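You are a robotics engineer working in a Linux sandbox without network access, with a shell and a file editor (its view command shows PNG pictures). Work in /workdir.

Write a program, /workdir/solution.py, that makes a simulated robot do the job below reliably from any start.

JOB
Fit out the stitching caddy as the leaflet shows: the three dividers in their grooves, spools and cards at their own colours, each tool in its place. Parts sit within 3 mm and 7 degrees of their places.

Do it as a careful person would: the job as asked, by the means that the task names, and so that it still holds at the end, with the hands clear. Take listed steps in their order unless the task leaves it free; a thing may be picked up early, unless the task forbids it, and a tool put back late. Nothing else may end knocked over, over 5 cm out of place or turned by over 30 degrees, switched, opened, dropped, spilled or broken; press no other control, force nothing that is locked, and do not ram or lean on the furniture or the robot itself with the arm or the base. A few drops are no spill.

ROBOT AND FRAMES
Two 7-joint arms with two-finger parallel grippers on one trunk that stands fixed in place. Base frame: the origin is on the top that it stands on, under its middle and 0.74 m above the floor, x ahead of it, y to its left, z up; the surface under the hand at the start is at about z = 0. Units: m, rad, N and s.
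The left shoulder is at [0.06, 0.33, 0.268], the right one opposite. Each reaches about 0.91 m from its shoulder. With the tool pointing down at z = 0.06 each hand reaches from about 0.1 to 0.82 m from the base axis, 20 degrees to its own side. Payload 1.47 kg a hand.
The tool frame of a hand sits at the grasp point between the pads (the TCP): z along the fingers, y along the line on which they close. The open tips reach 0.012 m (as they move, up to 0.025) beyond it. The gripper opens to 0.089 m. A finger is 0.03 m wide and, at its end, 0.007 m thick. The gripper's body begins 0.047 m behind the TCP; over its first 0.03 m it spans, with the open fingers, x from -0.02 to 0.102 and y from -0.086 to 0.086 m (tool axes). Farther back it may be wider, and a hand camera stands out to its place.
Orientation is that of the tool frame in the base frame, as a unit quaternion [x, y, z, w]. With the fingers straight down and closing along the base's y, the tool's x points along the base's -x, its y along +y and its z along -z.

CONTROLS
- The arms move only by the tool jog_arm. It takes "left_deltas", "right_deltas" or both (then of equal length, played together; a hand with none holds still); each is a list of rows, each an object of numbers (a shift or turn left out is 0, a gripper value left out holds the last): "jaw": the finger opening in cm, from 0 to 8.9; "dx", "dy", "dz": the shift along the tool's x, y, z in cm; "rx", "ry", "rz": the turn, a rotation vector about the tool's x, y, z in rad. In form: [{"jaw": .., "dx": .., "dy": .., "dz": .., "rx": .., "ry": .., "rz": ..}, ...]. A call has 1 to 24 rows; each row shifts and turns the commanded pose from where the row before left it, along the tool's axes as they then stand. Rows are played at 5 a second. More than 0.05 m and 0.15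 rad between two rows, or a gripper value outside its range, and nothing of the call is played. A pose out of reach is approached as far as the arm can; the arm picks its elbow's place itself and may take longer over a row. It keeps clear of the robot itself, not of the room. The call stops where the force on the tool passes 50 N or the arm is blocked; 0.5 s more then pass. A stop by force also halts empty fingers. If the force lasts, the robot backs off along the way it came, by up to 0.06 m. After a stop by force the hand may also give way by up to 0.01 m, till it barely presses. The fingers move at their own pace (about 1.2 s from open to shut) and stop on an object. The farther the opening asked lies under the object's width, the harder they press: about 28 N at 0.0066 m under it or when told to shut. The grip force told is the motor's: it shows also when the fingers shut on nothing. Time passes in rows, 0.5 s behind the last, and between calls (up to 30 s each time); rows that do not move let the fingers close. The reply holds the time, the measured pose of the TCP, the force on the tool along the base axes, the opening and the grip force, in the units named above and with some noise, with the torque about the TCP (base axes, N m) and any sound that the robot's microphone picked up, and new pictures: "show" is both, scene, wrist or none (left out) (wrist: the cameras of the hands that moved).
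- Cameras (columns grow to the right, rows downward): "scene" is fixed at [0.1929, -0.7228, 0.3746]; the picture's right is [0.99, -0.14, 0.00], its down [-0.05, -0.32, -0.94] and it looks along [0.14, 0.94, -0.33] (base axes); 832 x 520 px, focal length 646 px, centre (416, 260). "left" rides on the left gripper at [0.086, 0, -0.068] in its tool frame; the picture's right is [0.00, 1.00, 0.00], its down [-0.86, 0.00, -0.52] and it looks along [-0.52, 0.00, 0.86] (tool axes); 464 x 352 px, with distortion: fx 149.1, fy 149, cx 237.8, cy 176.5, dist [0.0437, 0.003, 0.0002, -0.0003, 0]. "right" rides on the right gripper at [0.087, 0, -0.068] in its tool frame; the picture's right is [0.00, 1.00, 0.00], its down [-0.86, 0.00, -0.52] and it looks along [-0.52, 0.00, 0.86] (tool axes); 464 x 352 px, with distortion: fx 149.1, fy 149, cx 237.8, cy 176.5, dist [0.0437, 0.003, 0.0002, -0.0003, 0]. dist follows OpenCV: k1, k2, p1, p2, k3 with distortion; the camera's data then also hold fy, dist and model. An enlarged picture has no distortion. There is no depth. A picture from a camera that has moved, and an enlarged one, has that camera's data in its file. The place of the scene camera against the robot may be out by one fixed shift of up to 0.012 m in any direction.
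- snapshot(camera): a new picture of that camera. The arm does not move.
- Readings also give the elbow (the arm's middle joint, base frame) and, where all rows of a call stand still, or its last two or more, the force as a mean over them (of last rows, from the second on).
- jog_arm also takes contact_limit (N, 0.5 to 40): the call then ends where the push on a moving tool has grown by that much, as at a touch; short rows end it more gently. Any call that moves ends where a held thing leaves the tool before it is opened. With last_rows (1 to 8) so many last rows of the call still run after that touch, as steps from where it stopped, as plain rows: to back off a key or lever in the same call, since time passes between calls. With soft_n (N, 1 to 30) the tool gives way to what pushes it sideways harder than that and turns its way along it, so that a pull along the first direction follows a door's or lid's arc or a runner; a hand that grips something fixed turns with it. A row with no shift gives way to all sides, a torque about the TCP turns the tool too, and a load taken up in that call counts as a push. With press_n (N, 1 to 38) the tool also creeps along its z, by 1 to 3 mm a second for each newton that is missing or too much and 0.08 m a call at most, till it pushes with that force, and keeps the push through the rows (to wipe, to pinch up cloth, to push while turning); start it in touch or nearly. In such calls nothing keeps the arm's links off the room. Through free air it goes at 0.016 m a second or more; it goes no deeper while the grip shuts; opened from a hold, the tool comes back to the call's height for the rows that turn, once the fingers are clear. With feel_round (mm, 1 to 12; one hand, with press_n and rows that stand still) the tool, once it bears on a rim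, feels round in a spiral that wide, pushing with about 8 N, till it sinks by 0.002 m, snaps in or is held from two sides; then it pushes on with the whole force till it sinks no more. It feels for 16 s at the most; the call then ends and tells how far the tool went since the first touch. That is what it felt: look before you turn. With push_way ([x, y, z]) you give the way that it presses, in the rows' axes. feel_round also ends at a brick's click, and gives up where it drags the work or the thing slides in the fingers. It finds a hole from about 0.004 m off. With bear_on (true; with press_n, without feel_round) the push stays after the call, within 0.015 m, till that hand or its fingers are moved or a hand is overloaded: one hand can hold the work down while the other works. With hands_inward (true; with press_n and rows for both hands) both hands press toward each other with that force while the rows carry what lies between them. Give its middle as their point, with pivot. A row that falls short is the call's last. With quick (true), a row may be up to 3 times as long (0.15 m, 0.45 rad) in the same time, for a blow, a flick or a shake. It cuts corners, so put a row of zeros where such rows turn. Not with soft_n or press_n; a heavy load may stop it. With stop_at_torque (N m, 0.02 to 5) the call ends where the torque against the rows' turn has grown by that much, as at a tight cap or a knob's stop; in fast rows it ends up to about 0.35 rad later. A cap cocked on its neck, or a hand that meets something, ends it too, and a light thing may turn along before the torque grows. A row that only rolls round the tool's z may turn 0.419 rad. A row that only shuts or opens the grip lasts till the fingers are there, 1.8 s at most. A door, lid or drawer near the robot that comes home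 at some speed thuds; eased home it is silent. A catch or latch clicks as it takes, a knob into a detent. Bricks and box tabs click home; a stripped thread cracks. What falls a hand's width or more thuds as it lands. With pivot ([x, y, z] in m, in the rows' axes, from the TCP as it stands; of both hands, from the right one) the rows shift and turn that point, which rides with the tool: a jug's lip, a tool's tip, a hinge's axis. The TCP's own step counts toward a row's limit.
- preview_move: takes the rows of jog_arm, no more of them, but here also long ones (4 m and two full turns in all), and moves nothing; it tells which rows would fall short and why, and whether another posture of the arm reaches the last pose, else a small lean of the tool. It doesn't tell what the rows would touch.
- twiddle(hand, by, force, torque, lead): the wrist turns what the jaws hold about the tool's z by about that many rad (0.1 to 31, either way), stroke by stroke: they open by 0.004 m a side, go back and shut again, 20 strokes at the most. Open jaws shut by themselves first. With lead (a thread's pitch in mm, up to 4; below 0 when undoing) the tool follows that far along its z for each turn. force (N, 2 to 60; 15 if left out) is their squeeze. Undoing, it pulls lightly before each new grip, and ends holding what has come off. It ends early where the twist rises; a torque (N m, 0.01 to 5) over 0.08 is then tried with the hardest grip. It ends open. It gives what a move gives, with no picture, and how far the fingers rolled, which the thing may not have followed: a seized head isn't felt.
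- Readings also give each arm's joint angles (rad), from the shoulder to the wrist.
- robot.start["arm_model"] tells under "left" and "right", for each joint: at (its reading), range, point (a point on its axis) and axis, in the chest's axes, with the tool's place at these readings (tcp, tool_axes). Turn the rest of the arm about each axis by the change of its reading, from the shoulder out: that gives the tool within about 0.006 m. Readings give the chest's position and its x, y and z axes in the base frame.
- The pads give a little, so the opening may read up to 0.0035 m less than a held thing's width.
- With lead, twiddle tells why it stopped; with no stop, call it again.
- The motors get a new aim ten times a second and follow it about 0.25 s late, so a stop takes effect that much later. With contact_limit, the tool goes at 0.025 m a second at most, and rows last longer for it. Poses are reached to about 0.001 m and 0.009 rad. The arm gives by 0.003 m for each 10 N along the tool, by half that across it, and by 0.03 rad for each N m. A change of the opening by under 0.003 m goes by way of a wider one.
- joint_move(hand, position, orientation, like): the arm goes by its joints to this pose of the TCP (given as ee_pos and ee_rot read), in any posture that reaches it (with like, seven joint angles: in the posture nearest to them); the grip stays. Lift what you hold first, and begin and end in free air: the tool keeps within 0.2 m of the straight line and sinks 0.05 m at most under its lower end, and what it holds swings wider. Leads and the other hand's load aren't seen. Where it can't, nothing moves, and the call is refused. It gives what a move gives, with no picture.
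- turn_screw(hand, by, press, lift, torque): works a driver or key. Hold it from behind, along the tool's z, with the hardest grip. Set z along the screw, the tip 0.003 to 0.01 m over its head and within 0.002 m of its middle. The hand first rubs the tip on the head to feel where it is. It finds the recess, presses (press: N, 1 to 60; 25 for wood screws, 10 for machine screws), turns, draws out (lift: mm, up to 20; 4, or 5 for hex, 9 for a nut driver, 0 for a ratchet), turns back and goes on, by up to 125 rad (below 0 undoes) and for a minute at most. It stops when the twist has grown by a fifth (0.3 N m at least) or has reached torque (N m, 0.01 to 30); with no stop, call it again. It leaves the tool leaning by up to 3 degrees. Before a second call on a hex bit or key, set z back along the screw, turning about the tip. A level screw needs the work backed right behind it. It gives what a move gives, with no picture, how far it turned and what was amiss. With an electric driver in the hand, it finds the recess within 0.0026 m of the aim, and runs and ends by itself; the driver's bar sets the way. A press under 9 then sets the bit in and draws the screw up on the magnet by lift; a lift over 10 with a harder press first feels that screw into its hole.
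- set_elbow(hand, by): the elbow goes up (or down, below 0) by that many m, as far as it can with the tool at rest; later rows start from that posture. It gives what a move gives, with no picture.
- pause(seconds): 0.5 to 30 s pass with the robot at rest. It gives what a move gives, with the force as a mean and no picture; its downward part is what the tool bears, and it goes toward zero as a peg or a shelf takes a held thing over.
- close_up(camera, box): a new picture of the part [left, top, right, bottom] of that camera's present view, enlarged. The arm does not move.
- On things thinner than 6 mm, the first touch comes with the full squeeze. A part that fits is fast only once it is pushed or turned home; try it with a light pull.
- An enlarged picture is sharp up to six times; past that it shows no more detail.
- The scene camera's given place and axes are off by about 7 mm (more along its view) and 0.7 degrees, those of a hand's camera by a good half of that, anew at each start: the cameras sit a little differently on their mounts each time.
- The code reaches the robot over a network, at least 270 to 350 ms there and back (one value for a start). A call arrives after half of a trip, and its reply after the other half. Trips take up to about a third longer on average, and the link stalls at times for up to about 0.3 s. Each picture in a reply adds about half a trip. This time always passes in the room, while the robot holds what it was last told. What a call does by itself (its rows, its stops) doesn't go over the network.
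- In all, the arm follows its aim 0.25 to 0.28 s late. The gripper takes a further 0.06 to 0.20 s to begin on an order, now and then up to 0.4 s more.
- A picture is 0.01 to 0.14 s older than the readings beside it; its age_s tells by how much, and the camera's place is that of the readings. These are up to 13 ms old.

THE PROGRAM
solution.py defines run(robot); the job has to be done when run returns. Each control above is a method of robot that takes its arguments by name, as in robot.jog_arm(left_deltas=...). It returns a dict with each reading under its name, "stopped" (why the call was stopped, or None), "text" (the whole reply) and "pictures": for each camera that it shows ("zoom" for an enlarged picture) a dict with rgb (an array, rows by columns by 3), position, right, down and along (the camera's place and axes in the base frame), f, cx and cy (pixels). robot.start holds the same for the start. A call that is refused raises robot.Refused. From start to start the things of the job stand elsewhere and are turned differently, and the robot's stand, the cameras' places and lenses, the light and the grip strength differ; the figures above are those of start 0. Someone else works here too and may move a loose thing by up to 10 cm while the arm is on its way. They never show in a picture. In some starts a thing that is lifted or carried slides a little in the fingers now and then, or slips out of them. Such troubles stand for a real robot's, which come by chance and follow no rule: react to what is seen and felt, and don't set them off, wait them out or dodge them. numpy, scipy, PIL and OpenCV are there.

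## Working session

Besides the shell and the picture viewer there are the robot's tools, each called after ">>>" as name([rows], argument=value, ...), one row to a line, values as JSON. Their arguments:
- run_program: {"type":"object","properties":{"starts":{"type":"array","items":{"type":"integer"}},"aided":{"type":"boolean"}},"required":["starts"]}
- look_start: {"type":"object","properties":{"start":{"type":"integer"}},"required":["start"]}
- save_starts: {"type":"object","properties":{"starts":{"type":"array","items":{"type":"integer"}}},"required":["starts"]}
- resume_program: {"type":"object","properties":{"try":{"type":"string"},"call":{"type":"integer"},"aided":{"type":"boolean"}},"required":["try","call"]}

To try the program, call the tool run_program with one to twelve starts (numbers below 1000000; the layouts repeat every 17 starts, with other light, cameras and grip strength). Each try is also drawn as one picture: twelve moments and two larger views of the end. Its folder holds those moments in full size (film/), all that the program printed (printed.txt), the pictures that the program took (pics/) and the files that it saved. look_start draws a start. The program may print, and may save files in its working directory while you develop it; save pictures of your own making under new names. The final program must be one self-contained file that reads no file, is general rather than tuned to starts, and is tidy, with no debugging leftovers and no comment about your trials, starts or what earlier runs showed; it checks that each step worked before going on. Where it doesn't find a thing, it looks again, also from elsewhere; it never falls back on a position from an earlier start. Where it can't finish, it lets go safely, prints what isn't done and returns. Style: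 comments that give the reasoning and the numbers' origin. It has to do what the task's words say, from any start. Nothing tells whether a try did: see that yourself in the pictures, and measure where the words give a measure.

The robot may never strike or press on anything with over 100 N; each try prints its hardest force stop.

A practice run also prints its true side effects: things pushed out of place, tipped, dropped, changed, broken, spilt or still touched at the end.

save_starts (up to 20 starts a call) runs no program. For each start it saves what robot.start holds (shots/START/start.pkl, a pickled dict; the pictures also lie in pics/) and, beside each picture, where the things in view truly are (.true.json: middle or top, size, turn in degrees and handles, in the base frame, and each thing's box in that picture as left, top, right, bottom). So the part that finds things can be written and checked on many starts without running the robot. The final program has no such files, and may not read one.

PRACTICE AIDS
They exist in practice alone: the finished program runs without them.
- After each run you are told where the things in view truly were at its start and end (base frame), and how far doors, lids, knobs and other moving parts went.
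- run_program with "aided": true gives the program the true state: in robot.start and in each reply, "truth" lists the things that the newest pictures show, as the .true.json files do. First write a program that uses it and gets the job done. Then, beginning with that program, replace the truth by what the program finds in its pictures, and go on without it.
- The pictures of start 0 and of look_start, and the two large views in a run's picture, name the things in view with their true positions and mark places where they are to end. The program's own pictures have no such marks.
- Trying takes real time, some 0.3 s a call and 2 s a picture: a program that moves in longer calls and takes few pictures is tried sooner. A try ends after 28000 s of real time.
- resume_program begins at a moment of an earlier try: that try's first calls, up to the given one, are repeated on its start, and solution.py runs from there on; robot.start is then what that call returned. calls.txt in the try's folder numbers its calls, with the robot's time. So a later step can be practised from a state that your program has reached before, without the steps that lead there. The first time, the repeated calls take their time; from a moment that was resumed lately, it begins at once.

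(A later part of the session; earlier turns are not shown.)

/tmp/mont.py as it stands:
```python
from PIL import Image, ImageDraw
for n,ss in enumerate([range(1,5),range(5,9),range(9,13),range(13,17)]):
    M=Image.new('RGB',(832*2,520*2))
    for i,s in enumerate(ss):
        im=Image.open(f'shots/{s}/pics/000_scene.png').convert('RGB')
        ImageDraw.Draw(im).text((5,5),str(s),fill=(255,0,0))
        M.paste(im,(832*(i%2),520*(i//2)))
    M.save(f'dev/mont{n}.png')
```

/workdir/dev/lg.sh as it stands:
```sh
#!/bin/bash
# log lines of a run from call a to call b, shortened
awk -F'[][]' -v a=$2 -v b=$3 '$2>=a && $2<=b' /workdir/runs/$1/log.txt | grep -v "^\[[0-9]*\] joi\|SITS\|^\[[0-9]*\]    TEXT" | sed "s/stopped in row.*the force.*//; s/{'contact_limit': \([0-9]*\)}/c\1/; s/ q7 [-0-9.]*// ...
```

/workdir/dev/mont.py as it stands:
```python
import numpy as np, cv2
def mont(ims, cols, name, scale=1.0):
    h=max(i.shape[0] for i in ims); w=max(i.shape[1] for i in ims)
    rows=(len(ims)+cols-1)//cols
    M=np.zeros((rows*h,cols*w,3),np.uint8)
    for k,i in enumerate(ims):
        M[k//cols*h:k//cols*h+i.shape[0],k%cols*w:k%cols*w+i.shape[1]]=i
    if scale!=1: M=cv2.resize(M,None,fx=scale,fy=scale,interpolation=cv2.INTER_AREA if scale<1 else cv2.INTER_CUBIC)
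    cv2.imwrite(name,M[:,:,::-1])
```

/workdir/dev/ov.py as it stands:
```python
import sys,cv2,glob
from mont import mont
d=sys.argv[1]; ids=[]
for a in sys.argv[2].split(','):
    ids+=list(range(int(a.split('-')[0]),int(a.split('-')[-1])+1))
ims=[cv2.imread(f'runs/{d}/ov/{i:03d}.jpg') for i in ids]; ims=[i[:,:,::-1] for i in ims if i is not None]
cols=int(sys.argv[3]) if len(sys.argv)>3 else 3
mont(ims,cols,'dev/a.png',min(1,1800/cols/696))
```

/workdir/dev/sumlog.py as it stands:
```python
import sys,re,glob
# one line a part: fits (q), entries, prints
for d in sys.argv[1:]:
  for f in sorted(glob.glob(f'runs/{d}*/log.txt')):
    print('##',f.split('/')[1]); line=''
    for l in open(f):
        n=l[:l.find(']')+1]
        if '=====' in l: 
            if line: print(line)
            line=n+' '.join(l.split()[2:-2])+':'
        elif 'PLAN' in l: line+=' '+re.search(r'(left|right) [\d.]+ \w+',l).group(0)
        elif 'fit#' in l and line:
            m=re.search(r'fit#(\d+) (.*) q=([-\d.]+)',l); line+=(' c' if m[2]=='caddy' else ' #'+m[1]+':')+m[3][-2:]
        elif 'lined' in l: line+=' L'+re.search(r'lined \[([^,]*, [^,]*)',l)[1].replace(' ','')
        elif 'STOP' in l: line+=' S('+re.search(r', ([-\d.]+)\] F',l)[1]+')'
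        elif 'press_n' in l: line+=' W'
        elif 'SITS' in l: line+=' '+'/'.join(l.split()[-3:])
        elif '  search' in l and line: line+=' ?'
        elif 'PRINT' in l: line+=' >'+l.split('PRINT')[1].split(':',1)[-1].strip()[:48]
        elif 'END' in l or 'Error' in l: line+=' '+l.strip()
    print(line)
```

```bash
cd /workdir; sed -i "s/(left|right) \[\\\\d.\]+/(left|right|none) [\\\\d.]+/" dev/sumlog.py; python3 dev/sumlog.py 021_start10 | cut -c1-700 | sed 's/\( #[0-9]*:[0-4][0-9]\)\{2,\}/ ../g'; grep -n "PLAN\|PRINT\|PUSH" runs/021_start7/log.txt | sed -n 8,40p | cut -d: -f2- | cut -c1-220
```

```text
## 021_start10
[45]short divider: left 0.91 set_in #21:97 #22:96 >let go for practice .. ? #25:58 ? #26:94 none 0 push S(29.0) c92 .. ? #30:43 ? #31:94 none 0 push c94 .. ? #35:43 ? #36:96 none 0 push >no hand can take it where it is
[201]short divider: left 1.33 set_in #37:98 #38:94 >let go for practice .. ? .. ? #43:93 right 6.22 hand_over #44:91 #45:94 #46:95 #47:92 c84 #49:95 c82 #51:88 L0.17,-0.23 S(71.1) W S(45.2) c89 #53:96 True/0.6/0.6
[301]teal card: right 0.05 set_in #54:90 #55:88 >let go for practice .. ? .. ? #65:67 right 9.15 hand_over #66:85 #67:80 #68:78 #69:84 c86 #71:90 c77 #73:88 L-0.31,-0.23 S(68.2) c84 #75:91 #76:41 #77:92 True/0.4/0.4
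[397]orange card: right 0.08 set_in #78:93 #79:93 >let go for practice .. ? ? #86:28 ? #87:28 ? .. ? ? #94:27 ? .. ? #99:28 #100:50 .. #103:52 #104:50 #105:48 ? ? #106:00 ? #107:24 #108:59 #109:58 #110:56 .. ? ? #114:30 ? #115:25 ? #116:24 #117:54 .. ? ? #123:26 ? #124:29 ? #125:30 >it is nowhere to be seen
[682]purple card: right 0.31 set_in #126:95 #127:95 >let go for practice .. ? .. ? #137:85 right 9.39 hand_over #138:83 #139:82 >the fingers did not get hold of it #140:37 #141:50 .. ? .. ? #149:85 right 9.89 hand_over #150:81 #151:74 >the fingers did not get hold of it .. ? .. ? #161:86 right 9.85 hand_over #162:87 #163:81 #164:77 #165:83 c84 #167:89 c77 #169:84 L-0.81,0.17 S(79.7) W S(72.5) W S(72.4) W S(72.2) c88 #171:58 c78 #173:84 c76 #175:75 L0.06,0.14 S(78.8) W S(72.0) c76 #177:90 #178:33 #179:91 True/0.5/
[885]pink card: right 0.34 set_in #180:92 #181:90 >let go for practice .. ? .. ? #191:84 right 8.45 hand_over #192:79 #193:78 #194:83 #195:84 c88 #197:99 c76 #199:64 L0.59,0.23 S(78.9) W S(78.7) W S(78.6) W S(77.6) c88 #201:59 c83 #203:70 c75 #205:80 L1.75,0.48 S(78.8) W S(78.6) W S(78.5) W S(78.3) c89 #207:75 [1001] END cpu 311 MB 362
[254] PRINT teal card: let go for practice
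[291] PLAN teal card left 6.88 hand_over pick [330.0, 107.0, 37.0] [-0.69, 0.35, -0.88] place [330.0, 11.0, 202.0] [-0.87, 0.42, 2.44] z [0.01, 0.0, -1.0] [-0.0, -0.71, -0.71] gap 0.011 w 34.0 gc 1.3 cpu 98
[309] PRINT teal card: it is not where it was
[356] PLAN teal card left 6.88 hand_over pick [330.0, 108.0, 38.0] [-0.69, 0.35, -0.89] place [330.0, 11.0, 202.0] [-0.87, 0.42, 2.44] z [0.01, -0.01, -1.0] [-0.0, -0.71, -0.71] gap 0.011 w 34.0 gc 1.3 cpu 110
[368] PRINT teal card: the fingers did not get hold of it
[405] PLAN teal card left 7.36 hand_over pick [329.0, 137.0, 38.0] [-0.62, 0.33, 2.15] place [330.0, 11.0, 202.0] [-0.87, 0.42, 2.44] z [0.01, -0.0, -1.0] [-0.0, -0.71, -0.71] gap 0.011 w 34.0 gc 1.3 cpu 128
[417] PRINT teal card: the fingers did not get hold of it
[454] PLAN teal card left 7.62 hand_over pick [328.0, 137.0, 38.0] [-0.62, 0.33, -0.99] place [330.0, 11.0, 203.0] [-0.87, 0.42, -0.7] z [0.01, -0.0, -1.0] [-0.0, -0.71, -0.71] gap 0.011 w 34.0 gc 1.5 cpu 150
[466] PRINT teal card: the fingers did not get hold of it
[503] PLAN teal card left 8.28 hand_over pick [329.0, 137.0, 38.0] [-0.62, 0.33, 2.14] place [330.0, 11.0, 203.0] [-0.87, 0.42, 2.44] z [0.0, -0.0, -1.0] [-0.0, -0.71, -0.71] gap 0.011 w 34.0 gc 1.5 cpu 169
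[515] PRINT teal card: the fingers did not get hold of it
[552] PLAN teal card left 7.43 hand_over pick [330.0, 137.0, 38.0] [-0.62, 0.33, 2.13] place [330.0, 11.0, 203.0] [-0.87, 0.42, 2.44] z [0.01, -0.0, -1.0] [-0.0, -0.71, -0.71] gap 0.011 w 34.0 gc 1.5 cpu 186
[564] PRINT teal card: the fingers did not get hold of it
[602] PLAN teal card right 8.4 hand_over pick [333.0, 138.0, 37.0] [1.04, 0.54, 0.39] place [330.0, -11.0, 202.0] [0.87, 0.42, -2.44] z [0.01, -0.0, -1.0] [0.0, 0.71, -0.71] gap 0.011 w 34.0 gc 1.3 cpu 204
[647] PLAN orange card left 0.83 set_in pick [331.0, 96.0, 61.0] [-0.71, 0.36, 0.71] place [241.0, 226.0, 69.0] [-0.52, 0.21, 0.63] z [-0.0, -0.0, -1.0] [0.0, 0.0, -1.0] gap 0.011 w 2.1 gc 0.0 cpu 207
[651] PRINT orange card: it is not where it was
[687] PLAN orange card left 5.65 hand_over pick [330.0, -4.0, 26.0] [-0.89, 0.43, -0.68] place [330.0, 10.0, 202.0] [-0.87, 0.42, 2.44] z [0.01, -0.01, -1.0] [-0.0, -0.71, -0.71] gap 0.011 w 34.0 gc 1.2 cpu 220
[700] PRINT orange card: let go for practice
[738] PLAN orange card left 5.52 hand_over pick [328.0, 4.0, 25.0] [-0.88, 0.42, 1.3] place [330.0, 10.0, 202.0] [-0.87, 0.42, 2.44] z [0.0, -0.01, -1.0] [-0.0, -0.71, -0.71] gap 0.011 w 34.0 gc 1.2 cpu 231
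[750] PRINT orange card: the fingers did not get hold of it
[788] PLAN orange card left 6.4 hand_over pick [329.0, 4.0, 26.0] [-0.88, 0.42, 1.3] place [330.0, 10.0, 202.0] [-0.87, 0.42, 2.44] z [-0.0, -0.0, -1.0] [-0.0, -0.71, -0.71] gap 0.011 w 34.0 gc 1.2 cpu 242
[800] PRINT orange card: the fingers did not get hold of it
[838] PLAN orange card left 6.5 hand_over pick [328.0, 4.0, 25.0] [-0.88, 0.42, 1.3] place [330.0, 10.0, 202.0] [-0.87, 0.42, 2.44] z [0.0, -0.01, -1.0] [-0.0, -0.71, -0.71] gap 0.011 w 34.0 gc 1.2 cpu 253
[850] PRINT orange card: the fingers did not get hold of it
[888] PLAN orange card left 6.54 hand_over pick [328.0, 4.0, 26.0] [-0.88, 0.42, 1.3] place [330.0, 11.0, 202.0] [-0.87, 0.42, 2.44] z [0.0, -0.01, -1.0] [-0.0, -0.71, -0.71] gap 0.011 w 34.0 gc 1.3 cpu 263
[900] PRINT orange card: the fingers did not get hold of it
[938] PLAN orange card left 7.13 hand_over pick [314.0, -1.0, 26.0] [-0.92, 0.42, 1.33] place [330.0, 0.0, 213.0] [-0.88, 0.43, 2.46] z [0.0, -0.01, -1.0] [-0.0, -0.71, -0.71] gap 0.011 w 34.0 gc 1.3 cpu 272
[990] PLAN purple card left 0.04 set_in pick [260.0, 142.0, 61.0] [-0.75, 0.27, 0.75] place [317.0, 199.0, 69.0] [-0.47, 0.29, 0.58] z [-0.0, -0.0, -1.0] [0.0, 0.0, -1.0] gap 0.011 w 2.1 gc 0.0 cpu 275
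[1001] PRINT purple card: let go for practice
```

```bash
cd /workdir; python3 dev/ov.py 021_start7 62,63,64,75,76,87,88,99,100,147,165,174 4
```

```text
(no output)
```

View /workdir/dev/a.png

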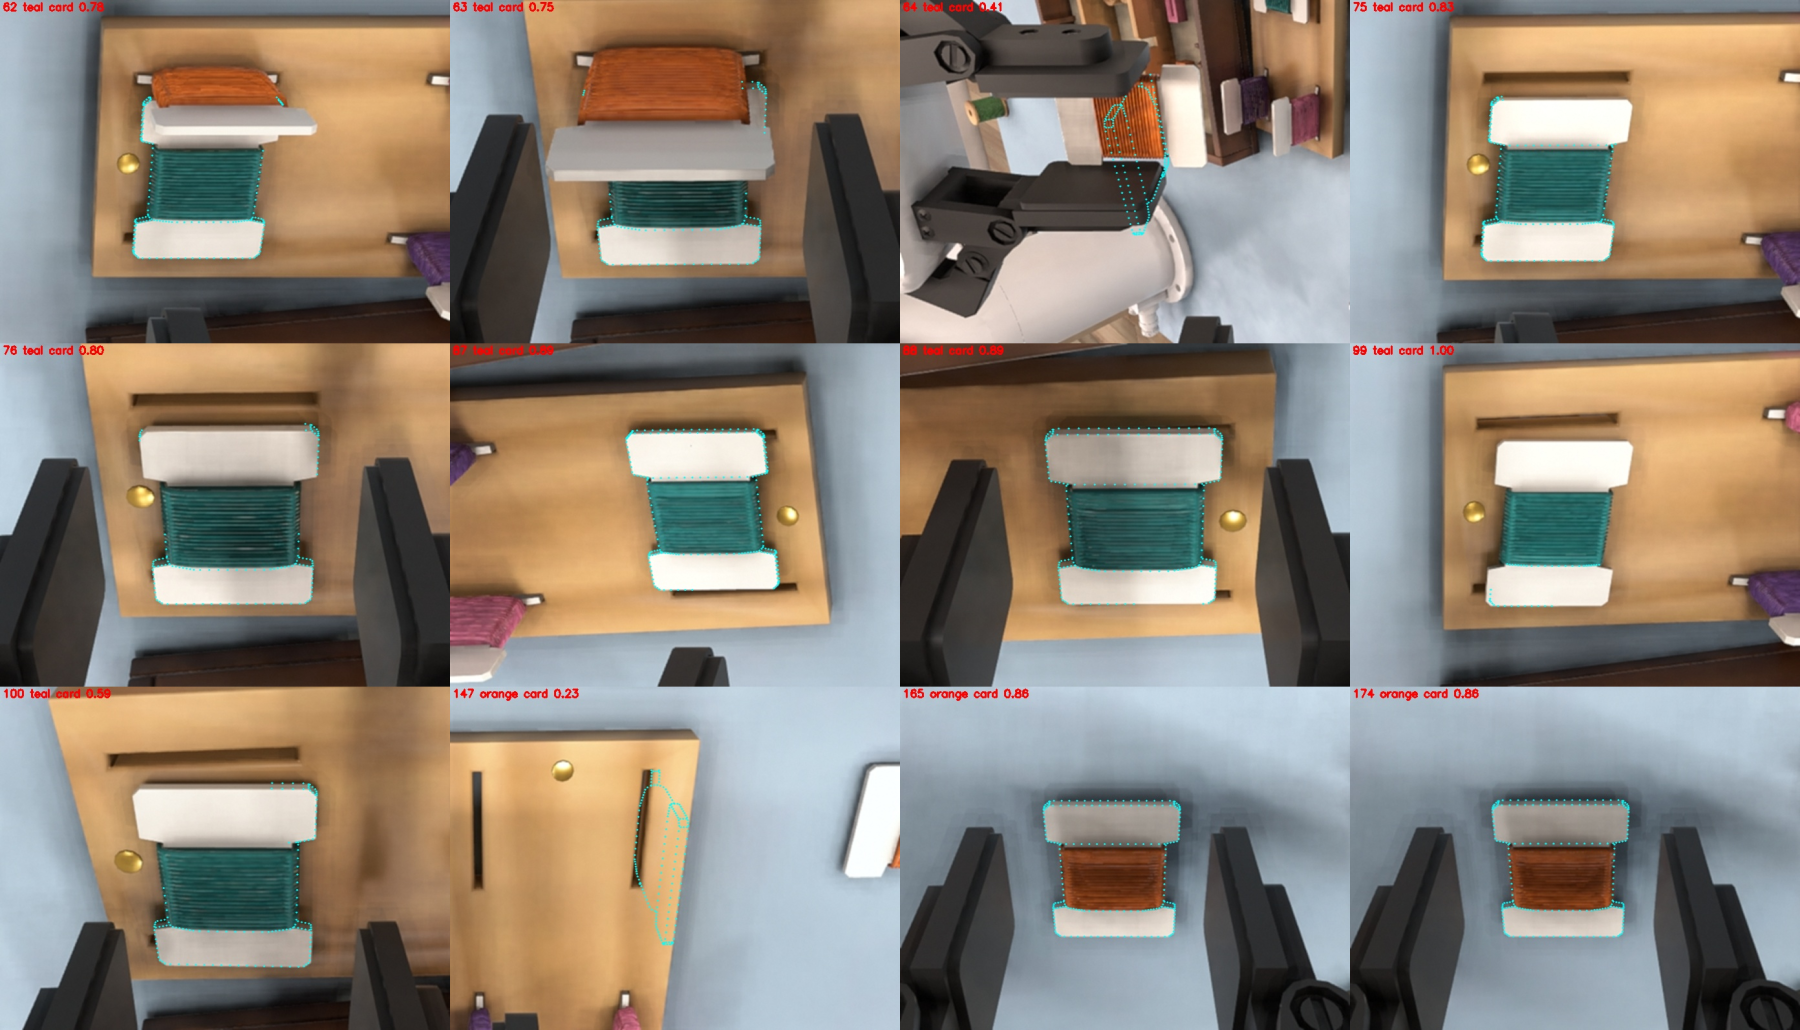

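```bash
cd /workdir; dev/lg.sh 021_start7 359 368 200; dev/lg.sh 021_start7 742 751 200;  dev/lg.sh 021_start7 690 699 200; dev/lg.sh 021_start7 942 952 200
```

```text
[359] jog l 9  [380.2,107.9,136.5] F [-0.4,0.0,-0.8] o 45.3 0.1  
[360]   fit#75 teal card q=0.83 moved [-0.4,0.9,0.2] rot [0.7,-0.0,0.4] TRUE off [0.0,1.1,0.3] tilt 90 yaw -16.0
[360]   met 0.82
[361] jog l 4  [329.4,108.1,136.3] F [1.0,1.5,1.2] o 45.3 0.2  
[362] jog l 24 c8 [329.8,108.3,72.9] F [-0.5,0.2,0.2] o 45.3 0.2  
[363] jog l 8 c8 [329.9,108.8,55.3] F [-0.4,0.1,-0.6] o 45.3 0.0  
[364]   fit#76 teal card q=0.80 moved [0.2,-0.8,-0.3] rot [-0.2,-0.0,0.0] TRUE off [-0.1,1.5,-0.5] tilt 90 yaw -16.0
[364]   met 0.78
[365] jog l 9 c3 [330.0,108.3,39.0] F [0.5,0.2,0.2] o 45.3 0.1  
[366] jog l 1  [330.3,108.4,40.4] F [0.3,-1.1,1.9] o 28.0 26.7  
[367] jog l 1  [329.7,108.8,39.1] F [-0.1,0.2,-0.5] o 44.8 0.2  
[368] jog l 3  [330.1,109.2,56.7] F [0.0,0.1,-0.4] o 45.3 0.1  
[368] PRINT teal card: the fingers did not get hold of it
[742]   fit#164 orange card q=0.80 moved [-0.1,-0.2,0.2] rot [-0.0,0.1,-0.6] TRUE off [0.6,1.1,1.1] tilt 90 yaw 147.0
[742]   met 0.78
[743] jog l 4  [328.4,5.1,135.5] F [0.0,-0.4,0.4] o 44.9 0.0  
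[744] jog l 24 c8 [328.5,5.7,72.2] F [0.1,0.6,0.4] o 44.9 0.0  
[745] jog l 11 c8 [328.6,5.4,45.3] F [0.1,-0.4,0.4] o 44.9 0.0  
[746]   fit#165 orange card q=0.86 moved [-0.2,-1.0,-0.4] rot [-0.3,-0.1,0.4] TRUE off [0.1,1.2,0.2] tilt 90 yaw 147.0
[746]   met 0.91
[747] jog l 10 c3 [328.5,5.3,28.1] F [-0.3,0.3,1.6] o 44.9 0.1  
[748] jog l 1  [329.3,4.8,29.9] F [-0.6,-0.7,3.7] o 28.1 26.9  
[749] jog l 1  [329.2,5.0,29.9] F [0.1,0.3,-0.6] o 44.6 0.1  
[750] jog l 3  [327.8,5.4,46.4] F [-0.7,0.0,0.1] o 44.6 0.0  
[750] PRINT orange card: the fingers did not get hold of it
[751] jog l 5  [327.1,5.8,137.4] F [-0.8,0.1,-0.3] o 44.6 0.1  
[690] jog l 7  [381.2,-4.3,136.0] F [0.1,-0.4,0.7] o 44.2 0.0  
[691]   fit#155 orange card q=0.85 moved [-0.5,1.6,0.8] rot [0.7,0.1,0.6] TRUE off [-0.1,0.8,1.5] tilt 90 yaw -96.0
[691]   met 0.84
[692] jog l 4  [330.2,-3.5,136.3] F [-0.6,0.1,0.4] o 44.2 0.0  
[693] jog l 24 c8 [329.9,-3.0,70.3] F [0.2,-0.2,-0.4] o 44.2 0.2  
[694] jog l 11 c8 [329.8,-2.7,43.5] F [0.6,0.5,0.7] o 44.2 0.1  
[695]   fit#156 orange card q=0.86 moved [0.2,-1.5,-0.5] rot [-0.6,-0.0,-0.3] TRUE off [-0.3,1.3,0.2] tilt 90 yaw -96.0
[695]   met 0.90
[696] jog l 9 c3 [329.8,-3.2,26.8] F [-0.7,0.0,-0.7] o 44.2 0.0  
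[697] jog l 1  [329.8,-3.1,26.8] F [0.0,0.3,0.4] o 34.2 28.0  
[698] jog l 7 c12 [329.3,-2.6,41.0] F [0.7,0.1,-0.1] o 34.2 27.8  
[699] jog l 18  [329.2,3.1,103.8] F [-0.4,-0.1,-0.3] o 34.2 28.1  
[699] DROP orange card
[942]   fit#200 orange card q=0.81 moved [-0.2,-0.1,0.1] rot [0.3,-0.1,-0.3] TRUE off [-0.0,0.8,1.1] tilt 90 yaw 122.0
[942]   met 0.79
[943] jog l 4  [314.5,-0.2,136.4] F [0.6,0.0,0.8] o 44.9 0.0  
[944] jog l 24 c8 [314.2,-1.1,69.9] F [0.5,-0.2,-0.4] o 44.9 0.1  
[945] jog l 11 c8 [314.3,-1.2,43.7] F [-2.2,-0.2,0.3] o 44.9 0.0  
[946]   fit#201 orange card q=0.85 moved [-0.4,-1.5,-0.4] rot [-0.8,0.1,0.2] TRUE off [-0.6,0.9,-0.1] tilt 90 yaw 122.0
[946]   met 0.88
[947] jog l 9 c3 [313.7,-0.7,27.1] F [-0.4,0.3,-0.8] o 44.9 0.1  
[948] jog l 1  [313.7,-0.7,27.2] F [0.0,0.3,-0.4] o 33.9 28.3  
[949] jog l 7 c12 [313.1,-0.8,40.2] F [-0.3,0.0,-0.5] o 33.9 28.0  
[950] jog l 20  [328.3,1.3,211.2] F [0.1,-0.3,0.2] o 33.9 27.8  
[952] jog r 1  [361.0,-330.9,299.6] F [-0.6,-0.5,-0.1] o 23.6 0.0  
```

```bash
cd /workdir; ls; wc -l src/*.py; ls runs | tail -20
```

```text
dev
pics
runs
shots
solution.py
src
start0
    78 src/10_geometry.py
   228 src/20_shape.py
   173 src/30_things.py
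    33 src/35_gripper.py
   217 src/40_views.py
   212 src/50_search.py
   246 src/60_hand.py
   338 src/70_scene.py
   112 src/75_grips.py
   460 src/80_job.py
  2097 total
015_start0
016_start0
016_start1
016_start12
016_start2
016_start5
016_start9
017_start0
017_start1
017_start12
017_start2
017_start5
017_start9
018_start3
018_start6
019_start3
020_start3
021_start10
021_start4
021_start7
```

```bash
cd /workdir; cat src/80_job.py | head -420
```

```text
# ---------------------------------------------------------------------------
# The job: part by part, take it, carry it over, set it in, and check it.
# ---------------------------------------------------------------------------

TRAVEL = 0.135        # with the TCP this high the fingertips pass 25 mm over the fitted caddy
CLEARANCE = 0.014     # a carried part passes this high over other things
HOVER = 0.003         # a part is lined up with its foot this far over its holder
STEEPEST = 1.1        # the farthest that the tool may lean from straight down (rad)

# The part stands at start, which is its pose or one that looks alike; place is a tool pose.
Plan = collections.namedtuple("Plan", "cost hand grip start place")


class Job:
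    def __init__(self, robot):
        self.scene = Scene(robot)
        self.chance = np.random.default_rng(0)
        self.tried = set()
        self.unrest = 0       # after setbacks, chance has this much say in the choice of hand and grip

    # -- planning

    def ends(self, part, grip, wheres, gap):
        """For each hand: the poses of a part among these at which it can have that grip, as
        (cost, pose), the easiest first."""
        hands = self.scene.hands.values()
        wheres = [where for where in wheres if where[2] @ grip.tool[:, 2] < -math.cos(STEEPEST)]
        tools = [where @ grip.tool for where in wheres]
        costs = self.scene.crowding(tools, grip.width + gap, part) if tools else []
        result = {hand: [] for hand in hands}
        for hand, (where, tool, cost) in itertools.product(hands, zip(wheres, tools, costs)):
            if cost < math.inf and hand.strain(tool) < math.inf:
                result[hand].append((cost + hand.strain(tool) + 2 * (math.pi - tilt_of(tool)), where))
        return {hand: sorted(ends, key=lambda end: end[0]) for hand, ends in result.items()}

    def plans(self, part, grips, targets, hands=None):
        """The ways to take a part with one of these grips and bring it into one of these poses."""
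        starts, result = [part.pose @ turned for turned in part.alike], []
        for grip in sorted(grips, key=lambda grip: grip.cost):
            if grip.cost > min((plan.cost for plan in result), default=math.inf) + 1:
                break
            picks = self.ends(part, grip, starts, grip.gap)
            places = self.ends(part, grip, targets, min(grip.gap, JAW_TO_LEAVE)) if any(picks.values()) else picks
            for hand in hands or picks:
                whim = self.chance.uniform(0, self.unrest)
                for (pick_cost, start), (place_cost, end) in itertools.product(picks[hand][:6], places[hand][:4]):
                    turning = abs(hand.polar(start @ grip.tool)[2] - hand.polar(end @ grip.tool)[2])
                    cost = grip.cost + pick_cost + place_cost + 0.1 * turning + whim
                    result.append(Plan(cost, hand, grip, start, end @ grip.tool))
        return result

    def first_in_reach(self, part, plans):
        """The easiest plan whose way the arm can really go."""
        plans = sorted(plans, key=lambda plan: plan.cost)
        for hand in dict.fromkeys(plan.hand for plan in plans):
            self.scene.get_ready(hand, part.pose)
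            refused = []
            for plan in plans:
                pick = plan.start @ plan.grip.tool
                if plan.hand is not hand or len(refused) > 15 or any(
                        np.less(gap(tool, bad), (0.01, 0.2)).all() for tool in (pick, plan.place) for bad in refused):
                    continue
                over_pick, over_place = at_height(pick, TRAVEL + 0.02), at_height(plan.place, TRAVEL + 0.02)
                way = hand.route(hand.tool, over_pick) + [pick]
                if not hand.reaches(way):
                    refused.append(pick)
                elif not hand.reaches(way + [over_pick] + hand.route(over_pick, over_place) + [plan.place]):
                    refused.append(plan.place)
                else:
                    return plan
        return None

    def seats(self, part):
        return [self.scene.seat(part) @ turned for turned in part.alike]

    def meeting(self, part, giver):
        """The poses in which a flat part is handed over: in the air between the arms, its top
        leaning by 45 degrees to the hand that takes it."""
        where = pose((0.33, 0, 0.18), turn([giver.sign * math.pi / 4, 0, 0]))
        return [where @ upright(0, 0, yaw) for yaw in (0, math.pi)]

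    def handy_places(self, part, tilt, grips, hands):
        """Free places for a part that is tipped by this angle, where one of these hands can take
        it again with one of these grips."""
        places = self.scene.free_places(part, part.tipped(tilt), away=0.05 * (tilt != 0))
        ends = [end for grip in grips for hand, ends in self.ends(part, grip, places, grip.gap).items()
                if hand in hands for end in ends]
        easy = {id(where): where for cost, where in ends if cost < min(end[0] for end in ends) + 1.5}
        return [where @ upright(0, 0, yaw) for where in easy.values() for yaw in (0, math.pi)]

    def options(self, part):
        """Plans, and what to do at their end, from the shortest way to the longest: straight to the
        part's place; from hand to hand; upright on to the table, to be taken anew; or at least out
        into the open, lying as one of those ways needs it."""
        scene, tops, seats = self.scene, top_grips(part), self.seats(part)
        yield self.plans(part, tops, seats), self.set_in
        setters = [hand for hand, ends in self.ends(part, tops[0], seats, JAW_TO_LEAVE).items() if ends]
        if part.period:
            grips, givers = edge_grips(part), [scene.other(hand) for hand in setters]
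            yield [plan for giver in givers
                   for plan in self.plans(part, grips, self.meeting(part, giver), [giver])], self.hand_over
            lying = -math.pi / 2, [grip for grip in grips if grip.cost < 1], givers
        else:
            grips = side_grips(part)
            lying = math.pi / 2, side_grips(part, [math.pi / 3])[::2], scene.hands.values()
        for rest in ((0, tops[:1], setters), lying):
            yield self.plans(part, tops + grips, self.handy_places(part, *rest)), self.set_down
        starts = part.pose @ part.alike
        grips = [grip for family in makeshift_grips(part)
                 if any(self.ends(part, family[-1], starts, family[-1].gap).values()) for grip in family]
        yield self.plans(part, grips, starts), self.put_aside

    def pushes(self, part):
        """The ways to push a part into more room, the best first, as (hand, opening, start, end)."""
        scene, result = self.scene, []
        for gain, shift in scene.slides(part):
            for start, opening in fingers_behind(part, unit(shift)):
                hand = min(scene.hands.values(), key=lambda hand: hand.strain(start))
                cost = hand.strain(start) + scene.crowding([start], opening, None)[0]
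                if cost < math.inf:
                    way = in_steps([start, shifted(start, shift)], 0.004, 1)
                    clear = np.logical_and.accumulate(scene.crowding(way, opening, part) < math.inf).sum()
                    if clear > 1:
                        cost += self.chance.uniform(0, self.unrest) - 4 * math.log(gain * clear / len(way))
                        result.append((cost, hand, opening, start, way[clear - 1]))
        return [push[1:] for push in sorted(result, key=lambda push: push[0])]

    def choose(self, part):
        for plans, finish in self.options(part):
            if plan := self.first_in_reach(part, plans):
                return plan, finish
        return None, None

    def place_for(self, hand, targets):
        """The easiest tool pose in reach that brings the held part into one of these poses."""
        for _, where in self.ends(hand.part, hand.grip, targets, JAW_TO_LEAVE)[hand][:12]:
            place = where @ hand.grip.tool
            if hand.reaches(hand.route(hand.tool, at_height(place, TRAVEL + 0.02)) + [place]):
                return place
        raise Setback("the hand cannot bring it there")

    # -- taking

    def pick(self, hand, part, grip):
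        hand.set_jaw(grip.width + grip.gap)
        # A hand's camera lies in the plane of a flat part that it takes, so it looks from aside first.
        asides = [at_height(part.pose @ grip.tool @ pose((0, y, -0.08)), TRAVEL) for y in (-0.05, 0.05, 0)]
        costs = self.scene.crowding(asides, grip.width + grip.gap, part) + (0, 0, 5)
        ways = [hand.route(hand.tool, asides[k]) for k in np.argsort(costs + [hand.strain(tool) for tool in asides])]
        self.carefully(hand, *next(filter(hand.reaches, ways), ways[0]))
        views = [hand.look(box_round(part.middle, np.ptp(part.cloud, axis=0) / 2 + 0.015))]
        self.confirm(part, views)
        near = backed(part.pose @ grip.tool, self.depth_in(part, grip) + 0.012)
        self.carefully(hand, at_height(near, hand.tool[2, 3]))
        self.carefully(hand, near, touch=8)
        views.append(hand.look(box_round(part.middle, np.ptp(part.cloud, axis=0) / 2 + 0.01)))
        self.confirm(part, views)
        lean = math.atan2(part.pose[2, 1], part.pose[2, 2])
        if part.period and 0.05 < abs(lean) < 0.16:
            # Lifted as it leans, it would jam in its slot. The fingers come down square and right it.
            hand.set_jaw(grip.width + grip.gap + 2 * part.hold * abs(lean))
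            part.pose = part.pose @ nudge([0, 0, 0, -lean, 0, 0])
        self.grasp(hand, part, grip)

    @staticmethod
    def depth_in(part, grip):
        """How far the fingers have to go back along the tool to be clear of the part."""
        points = carry(inverse(grip.tool), part.shape.cloud)
        return tip_depth(grip.width) - points[np.abs(points[:, 0]) < 0.02, 2].min()

    def confirm(self, part, views):
        """Fit a part to all these pictures. The last one tells whether it is still there."""
        holders = [Body(gripper_shape(round(hand.read("opening") / MM)), hand.tool)
                   for hand in self.scene.hands.values() if hand.part]
        others = self.scene.known(part) + holders
        lock_on(views, part, doubts_of(part, part.pose, 0.003), others)
        if edges_met(views[-1:], part, others) < 0.5:
            part.lost = True
            raise Setback("it is not where it was")

    def grasp(self, hand, part, grip):
        target, start = part.pose @ grip.tool, hand.tool
        hand.move(backed(target, -carry(inverse(target), start[:3, 3])[2]), target, touch=3)
        # A touch just before the end is the table, under a part that lies flat.
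        if carry(inverse(target), hand.tool[:3, 3])[2] < -0.0025 or not hand.close_on(part, grip):
            hand.move(start)
            part.lost = True
            raise Setback("the fingers did not get hold of it")

    def push_free(self, part):
        """Push a part that no hand can take, so that it lies otherwise."""
        for hand, opening, start, end in self.pushes(part)[:20]:
            self.scene.get_ready(hand, start)
            way = hand.route(hand.tool, at_height(start, TRAVEL))
            if hand.reaches(way + [start, end]):
                hand.set_jaw(opening)
                self.carefully(hand, *way)
                part.lost = self.scene.caddy.lost = True    # the caddy may give way as well
                if hand.move(start, touch=3) and hand.move(end, touch=4):
                    part.pose = shifted(part.pose, end[:3, 3] - start[:3, 3])
                hand.move(between(hand.tool, at_height(start, hand.tool[2, 3]), 0.1), at_height(hand.tool, TRAVEL), touch=8)
                return
        raise Impasse("no hand can take it where it is")

    # -- carrying

    def carefully(self, hand, *poses, touch=None):
        if not hand.move(*poses, touch=touch):
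            raise Setback("the hand did not get through")

    def carry_over(self, hand, place):
        """Lift the part and bring it over a place, just clear of all on the way: should it slip,
        it does not fall far. Where the table was not seen, something 5 cm high may stand."""
        part, scene = hand.part, self.scene
        tools = np.array([hand.tool] + in_steps([hand.tool] + hand.route(hand.tool, place), 0.019, 0.085))
        load = np.vstack([carry(hand.in_hand, part.shape.cloud[::5]), gripper_shape(round(hand.grip.width / MM)).corners])
        swept = np.array([carry(tool, load) for tool in tools])
        relief = Relief(scene.known(part, scene.post), margin=0.016)
        ground = np.maximum(relief.at(relief.index(swept)), 0.05 * scene.unseen(swept * (1, 1, 0)))
        needed = maximum_filter(tools[:, 2, 3] + (ground - swept[..., 2]).max(1) + CLEARANCE, 3)
        # Once up and once down: it does not dip between two high things.
        heights = np.minimum(np.maximum.accumulate(needed), np.maximum.accumulate(needed[::-1])[::-1])
        # By feel till it is out of its slot, or off whatever it lay against.
        self.carefully(hand, shifted(hand.tool, UP * CLEARANCE), touch=12)
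        self.carefully(hand, *map(at_height, tools, heights))

    def hand_over(self, giver, place):
        """Pass a flat part that is held by its edges to the other hand, which takes it by its top."""
        part, taker = giver.part, self.scene.other(giver)
        grip = top_grips(part)[0]
        self.carry_over(giver, place)
        taker.swing(taker.station(0, 0.3, 0.3))
        part.pose = min((part.pose @ upright(0, 0, yaw) for yaw in (0, math.pi)),
                        key=lambda where: taker.strain(where @ grip.tool))
        self.pick(taker, part, grip._replace(gap=2 * grip.gap))
        giver.release(JAW_TO_TAKE)
        giver.move(backed(giver.tool, 0.1))
        giver.park()
        self.set_in(taker, self.place_for(taker, self.seats(part)))

    def set_down(self, hand, place):
        """Put the held part on the table and leave it to settle."""
        part = hand.part
        self.carry_over(hand, place)
        hand.move(shifted(place, -UP * 0.015), touch=3)
        self.let_go(hand, JAW_TO_TAKE)
        part.lost = True

    def put_aside(self, hand, _=None):
        """Put the held part down in the open, tipped as it is."""
        self.set_down(hand, self.place_for(hand, self.scene.free_places(hand.part, hand.part.pose, away=0.05)))

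    def let_go(self, hand, gap):
        depth = self.depth_in(hand.part, hand.grip)
        hand.release(gap)
        hand.move(backed(hand.tool, depth + 0.01), touch=4)
        hand.rise(TRAVEL)

    # -- setting in

    def see_in_hand(self, hand, views):
        """Fit the held part to these pictures. Seen edge on, a flat part fits in many poses, so it
        is taken to be held as before, unless it fits clearly better where its weight may have
        drawn it down between the pads, or where a push on one end may have swung it about them."""
        part, others = hand.part, self.scene.known(hand.part)
        doubt = (0.7 * MM, 0.5 * MM, 0.7 * MM, 0.01, min(0.5 * MM / part.shape.size, 0.01), 0.01 * (part.period > 0))
        before, pads = part.pose, hand.tool @ pose((0, 0, tip_depth(hand.grip.width) - BITE / 2))
        share = lock_on(views, part, doubt, others, tries=2)
        if share < GOOD_FIT:
            changes = [pose(-UP * slide) for slide in np.arange(1.5, 14, 1.5) * MM]
            changes += [pads @ nudge([0, 0, 0, 0, s * swing, 0]) @ inverse(pads)
                        for swing in np.arange(1, 10) * 0.016 for s in SIDES]
            best = max((assess(views, part, change @ before, doubt, others) for change in changes), key=share_of)
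            if best.share > share + 0.05:
                _, share, part.pose = best
        hand.in_hand = inverse(hand.tool) @ part.pose
        if share < 0.5:
            raise Setback("it is not in the fingers as it was")

    def sight(self, hand, doubt):
        """See the held part and the caddy in the same pictures, so that the camera's errors cancel.
        False if the caddy is not there."""
        part, caddy = hand.part, self.scene.caddy
        seat = self.scene.seat(part)
        views = [hand.look(np.vstack([part.cloud, carry(seat, part.shape.cloud), box_round(seat[:3, 3], (0.04, 0.04, 0))]))]
        if part.shape.size > 0.1:
            views += [hand.look(box_round(carry(part.pose, [s * part.shape.size / 2, 0, 0.008]), 0.02)) for s in SIDES]
        if not self.scene.see_caddy(views, doubt):
            return False
        self.see_in_hand(hand, views)
        return True

    def goal(self, hand, lift, lean=(0, 0)):
        """The tool pose that puts the held part this far over its seat, with the least turn."""
        part = hand.part
        seat = self.scene.seat(part)
        spin = yaw_of(inverse(seat) @ part.pose)
        if part.period:
            spin = round(spin / part.period) * part.period
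        return seat @ upright(0, 0, spin, lift) @ nudge([0, 0, 0, *lean, 0]) @ inverse(hand.in_hand)

    def miss(self, hand):
        """How far the held part's foot is off its seat: along, across, and up."""
        return (inverse(self.scene.seat(hand.part)) @ hand.part.pose)[:3, 3]

    def line_up(self, hand):
        """The arm comes to rest up to half a millimetre off its aim, which is all the play that
        there is. Each slight lean about the part's foot brings it to rest anew."""
        part = hand.part
        for k in range(6):
            if np.linalg.norm(self.miss(hand)[:2] / part.play) < 0.6 + 0.08 * k:
                break
            lean = self.chance.uniform(-0.012, 0.012, 2) * (not part.period or (1, 0.3)) * (k > 0)
            hand.move(self.goal(hand, part.entry + HOVER, lean), touch=4)
        hand.aim = hand.tool_reading

    def wiggle(self, hand, reach):
        """Shift the part to and fro under a light push, till it drops over the rim that it stands
        on. The three beats differ, so that both ends of a divider pass over their grooves."""
        part, beat = hand.part, np.arange(1, 25) * math.pi / 12
        swing = reach / (part.shape.size / 2) if part.shape.size > 0.1 else 0
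        hand.press_through([part.pose @ upright(reach * math.sin(4 * t), reach * math.sin(3 * t), swing * math.sin(2 * t))
                            @ inverse(hand.in_hand) for t in beat], 3)

    def push_home(self, hand):
        """Lower the part by feel. True once it stands on the floor of its place."""
        for reach in (0.0013, 0.0013, 0.0022, None):
            above_rim = self.miss(hand)[2] - hand.part.entry + 0.003
            if above_rim < 0 or hand.move(shifted(hand.tool, -UP * above_rim), touch=3, step=0.001):
                hand.move(shifted(hand.tool, -UP * (self.miss(hand)[2] + 0.003)), touch=4, step=0.002)
            if self.miss(hand)[2] < 0.3 * hand.part.entry:
                return True
            if reach:
                self.wiggle(hand, reach)
        # The part may sit deeper in the fingers than it seemed: the picture decides.
        part, scene = hand.part, self.scene
        views = [hand.look(box_round(part.middle, part.shape.size / 2 + 0.02))]
        seated = Body(part.shape, self.goal(hand, 0) @ hand.in_hand)
        return scene.see_caddy(views, 0.002) and lock_on(
            views, seated, doubts_of(part, np.eye(4), MM), scene.known(part), tries=2) > GOOD_FIT

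    def set_in(self, hand, place):
        part, scene = hand.part, self.scene
        self.carry_over(hand, place)
        for _ in range(4):
            if self.sight(hand, 0.003):
                hover = self.goal(hand, part.entry + HOVER)
                hand.move(at_height(hover, hand.tool[2, 3]), hover, touch=4)
            if scene.caddy.lost or not self.sight(hand, 0.001):
                scene.find_caddy()
                self.carry_over(hand, self.place_for(hand, self.seats(part)))
                continue
            self.line_up(hand)
            if self.push_home(hand):
                self.let_go(hand, JAW_TO_LEAVE)
                return self.check(hand, part)
            hand.move(shifted(hand.tool, UP * (part.entry + 0.02 - self.miss(hand)[2])), touch=12)
        raise Setback("it does not go in")

    # -- checking

    def check(self, hand, part):
        """Look at the part just set in, from a little aside, so that a flat one shows its face."""
        scene = self.scene
        hand.move(min((hand.tool @ pose((0, s * 0.04, 0)) for s in SIDES), key=hand.strain))
        part.pose = scene.seat(part)
        views = [hand.look(np.vstack([part.cloud, box_round(part.pose[:3, 3], (0.04, 0.04, 0))]))]
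        if not (scene.see_caddy(views, 0.002) and scene.sits(part, views)):
            part.lost = True
            raise Setback("it is not seen to sit in its place")

    def inspect(self):
        """Look the whole caddy over: a part may have been knocked or moved since it was set in."""
        scene = self.scene
        if not scene.see_caddy(views := scene.views_of_caddy(), 0.003):
            scene.find_caddy()
            views = scene.views_of_caddy()
        for part in scene.parts:
            if part.seated:
                scene.sits(part, views)

    # -- the whole

    def advance(self, part):
        """Bring a part into its place, or at least to where that is easier."""
        scene = self.scene
        if scene.caddy.lost:
            scene.find_caddy()
        if part.lost:
            scene.find_again(part)
        part.seated = scene.in_place(part)
        if not part.seated:
            plan, finish = self.choose(part)
            if not plan:
                return self.push_free(part)
            part.pose = plan.start
            self.pick(plan.hand, part, plan.grip)
            finish(plan.hand, plan.place)

    def regroup(self):
        """After a setback: both hands empty and clear of the table."""
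        for hand in self.scene.hands.values():
            try:
                if hand.part:
                    self.scene.other(hand).park()
                    self.put_aside(hand)
            except Setback:
                if hand.part:
                    hand.part.lost = True
                    hand.move(shifted(hand.tool, -UP * hand.part.cloud[:, 2].min()), touch=3)
                    self.let_go(hand, JAW_TO_TAKE)
            if hand.read("gripper_force") > 5:    # shut after a slip: a corner may still be pinched
                hand.release(JAW_TO_LEAVE)
            hand.rise(TRAVEL)

    def fit_in(self, part):
        part.lost |= part in self.tried    # it may have been seen wrongly, or have moved since
        self.tried.add(part)
```

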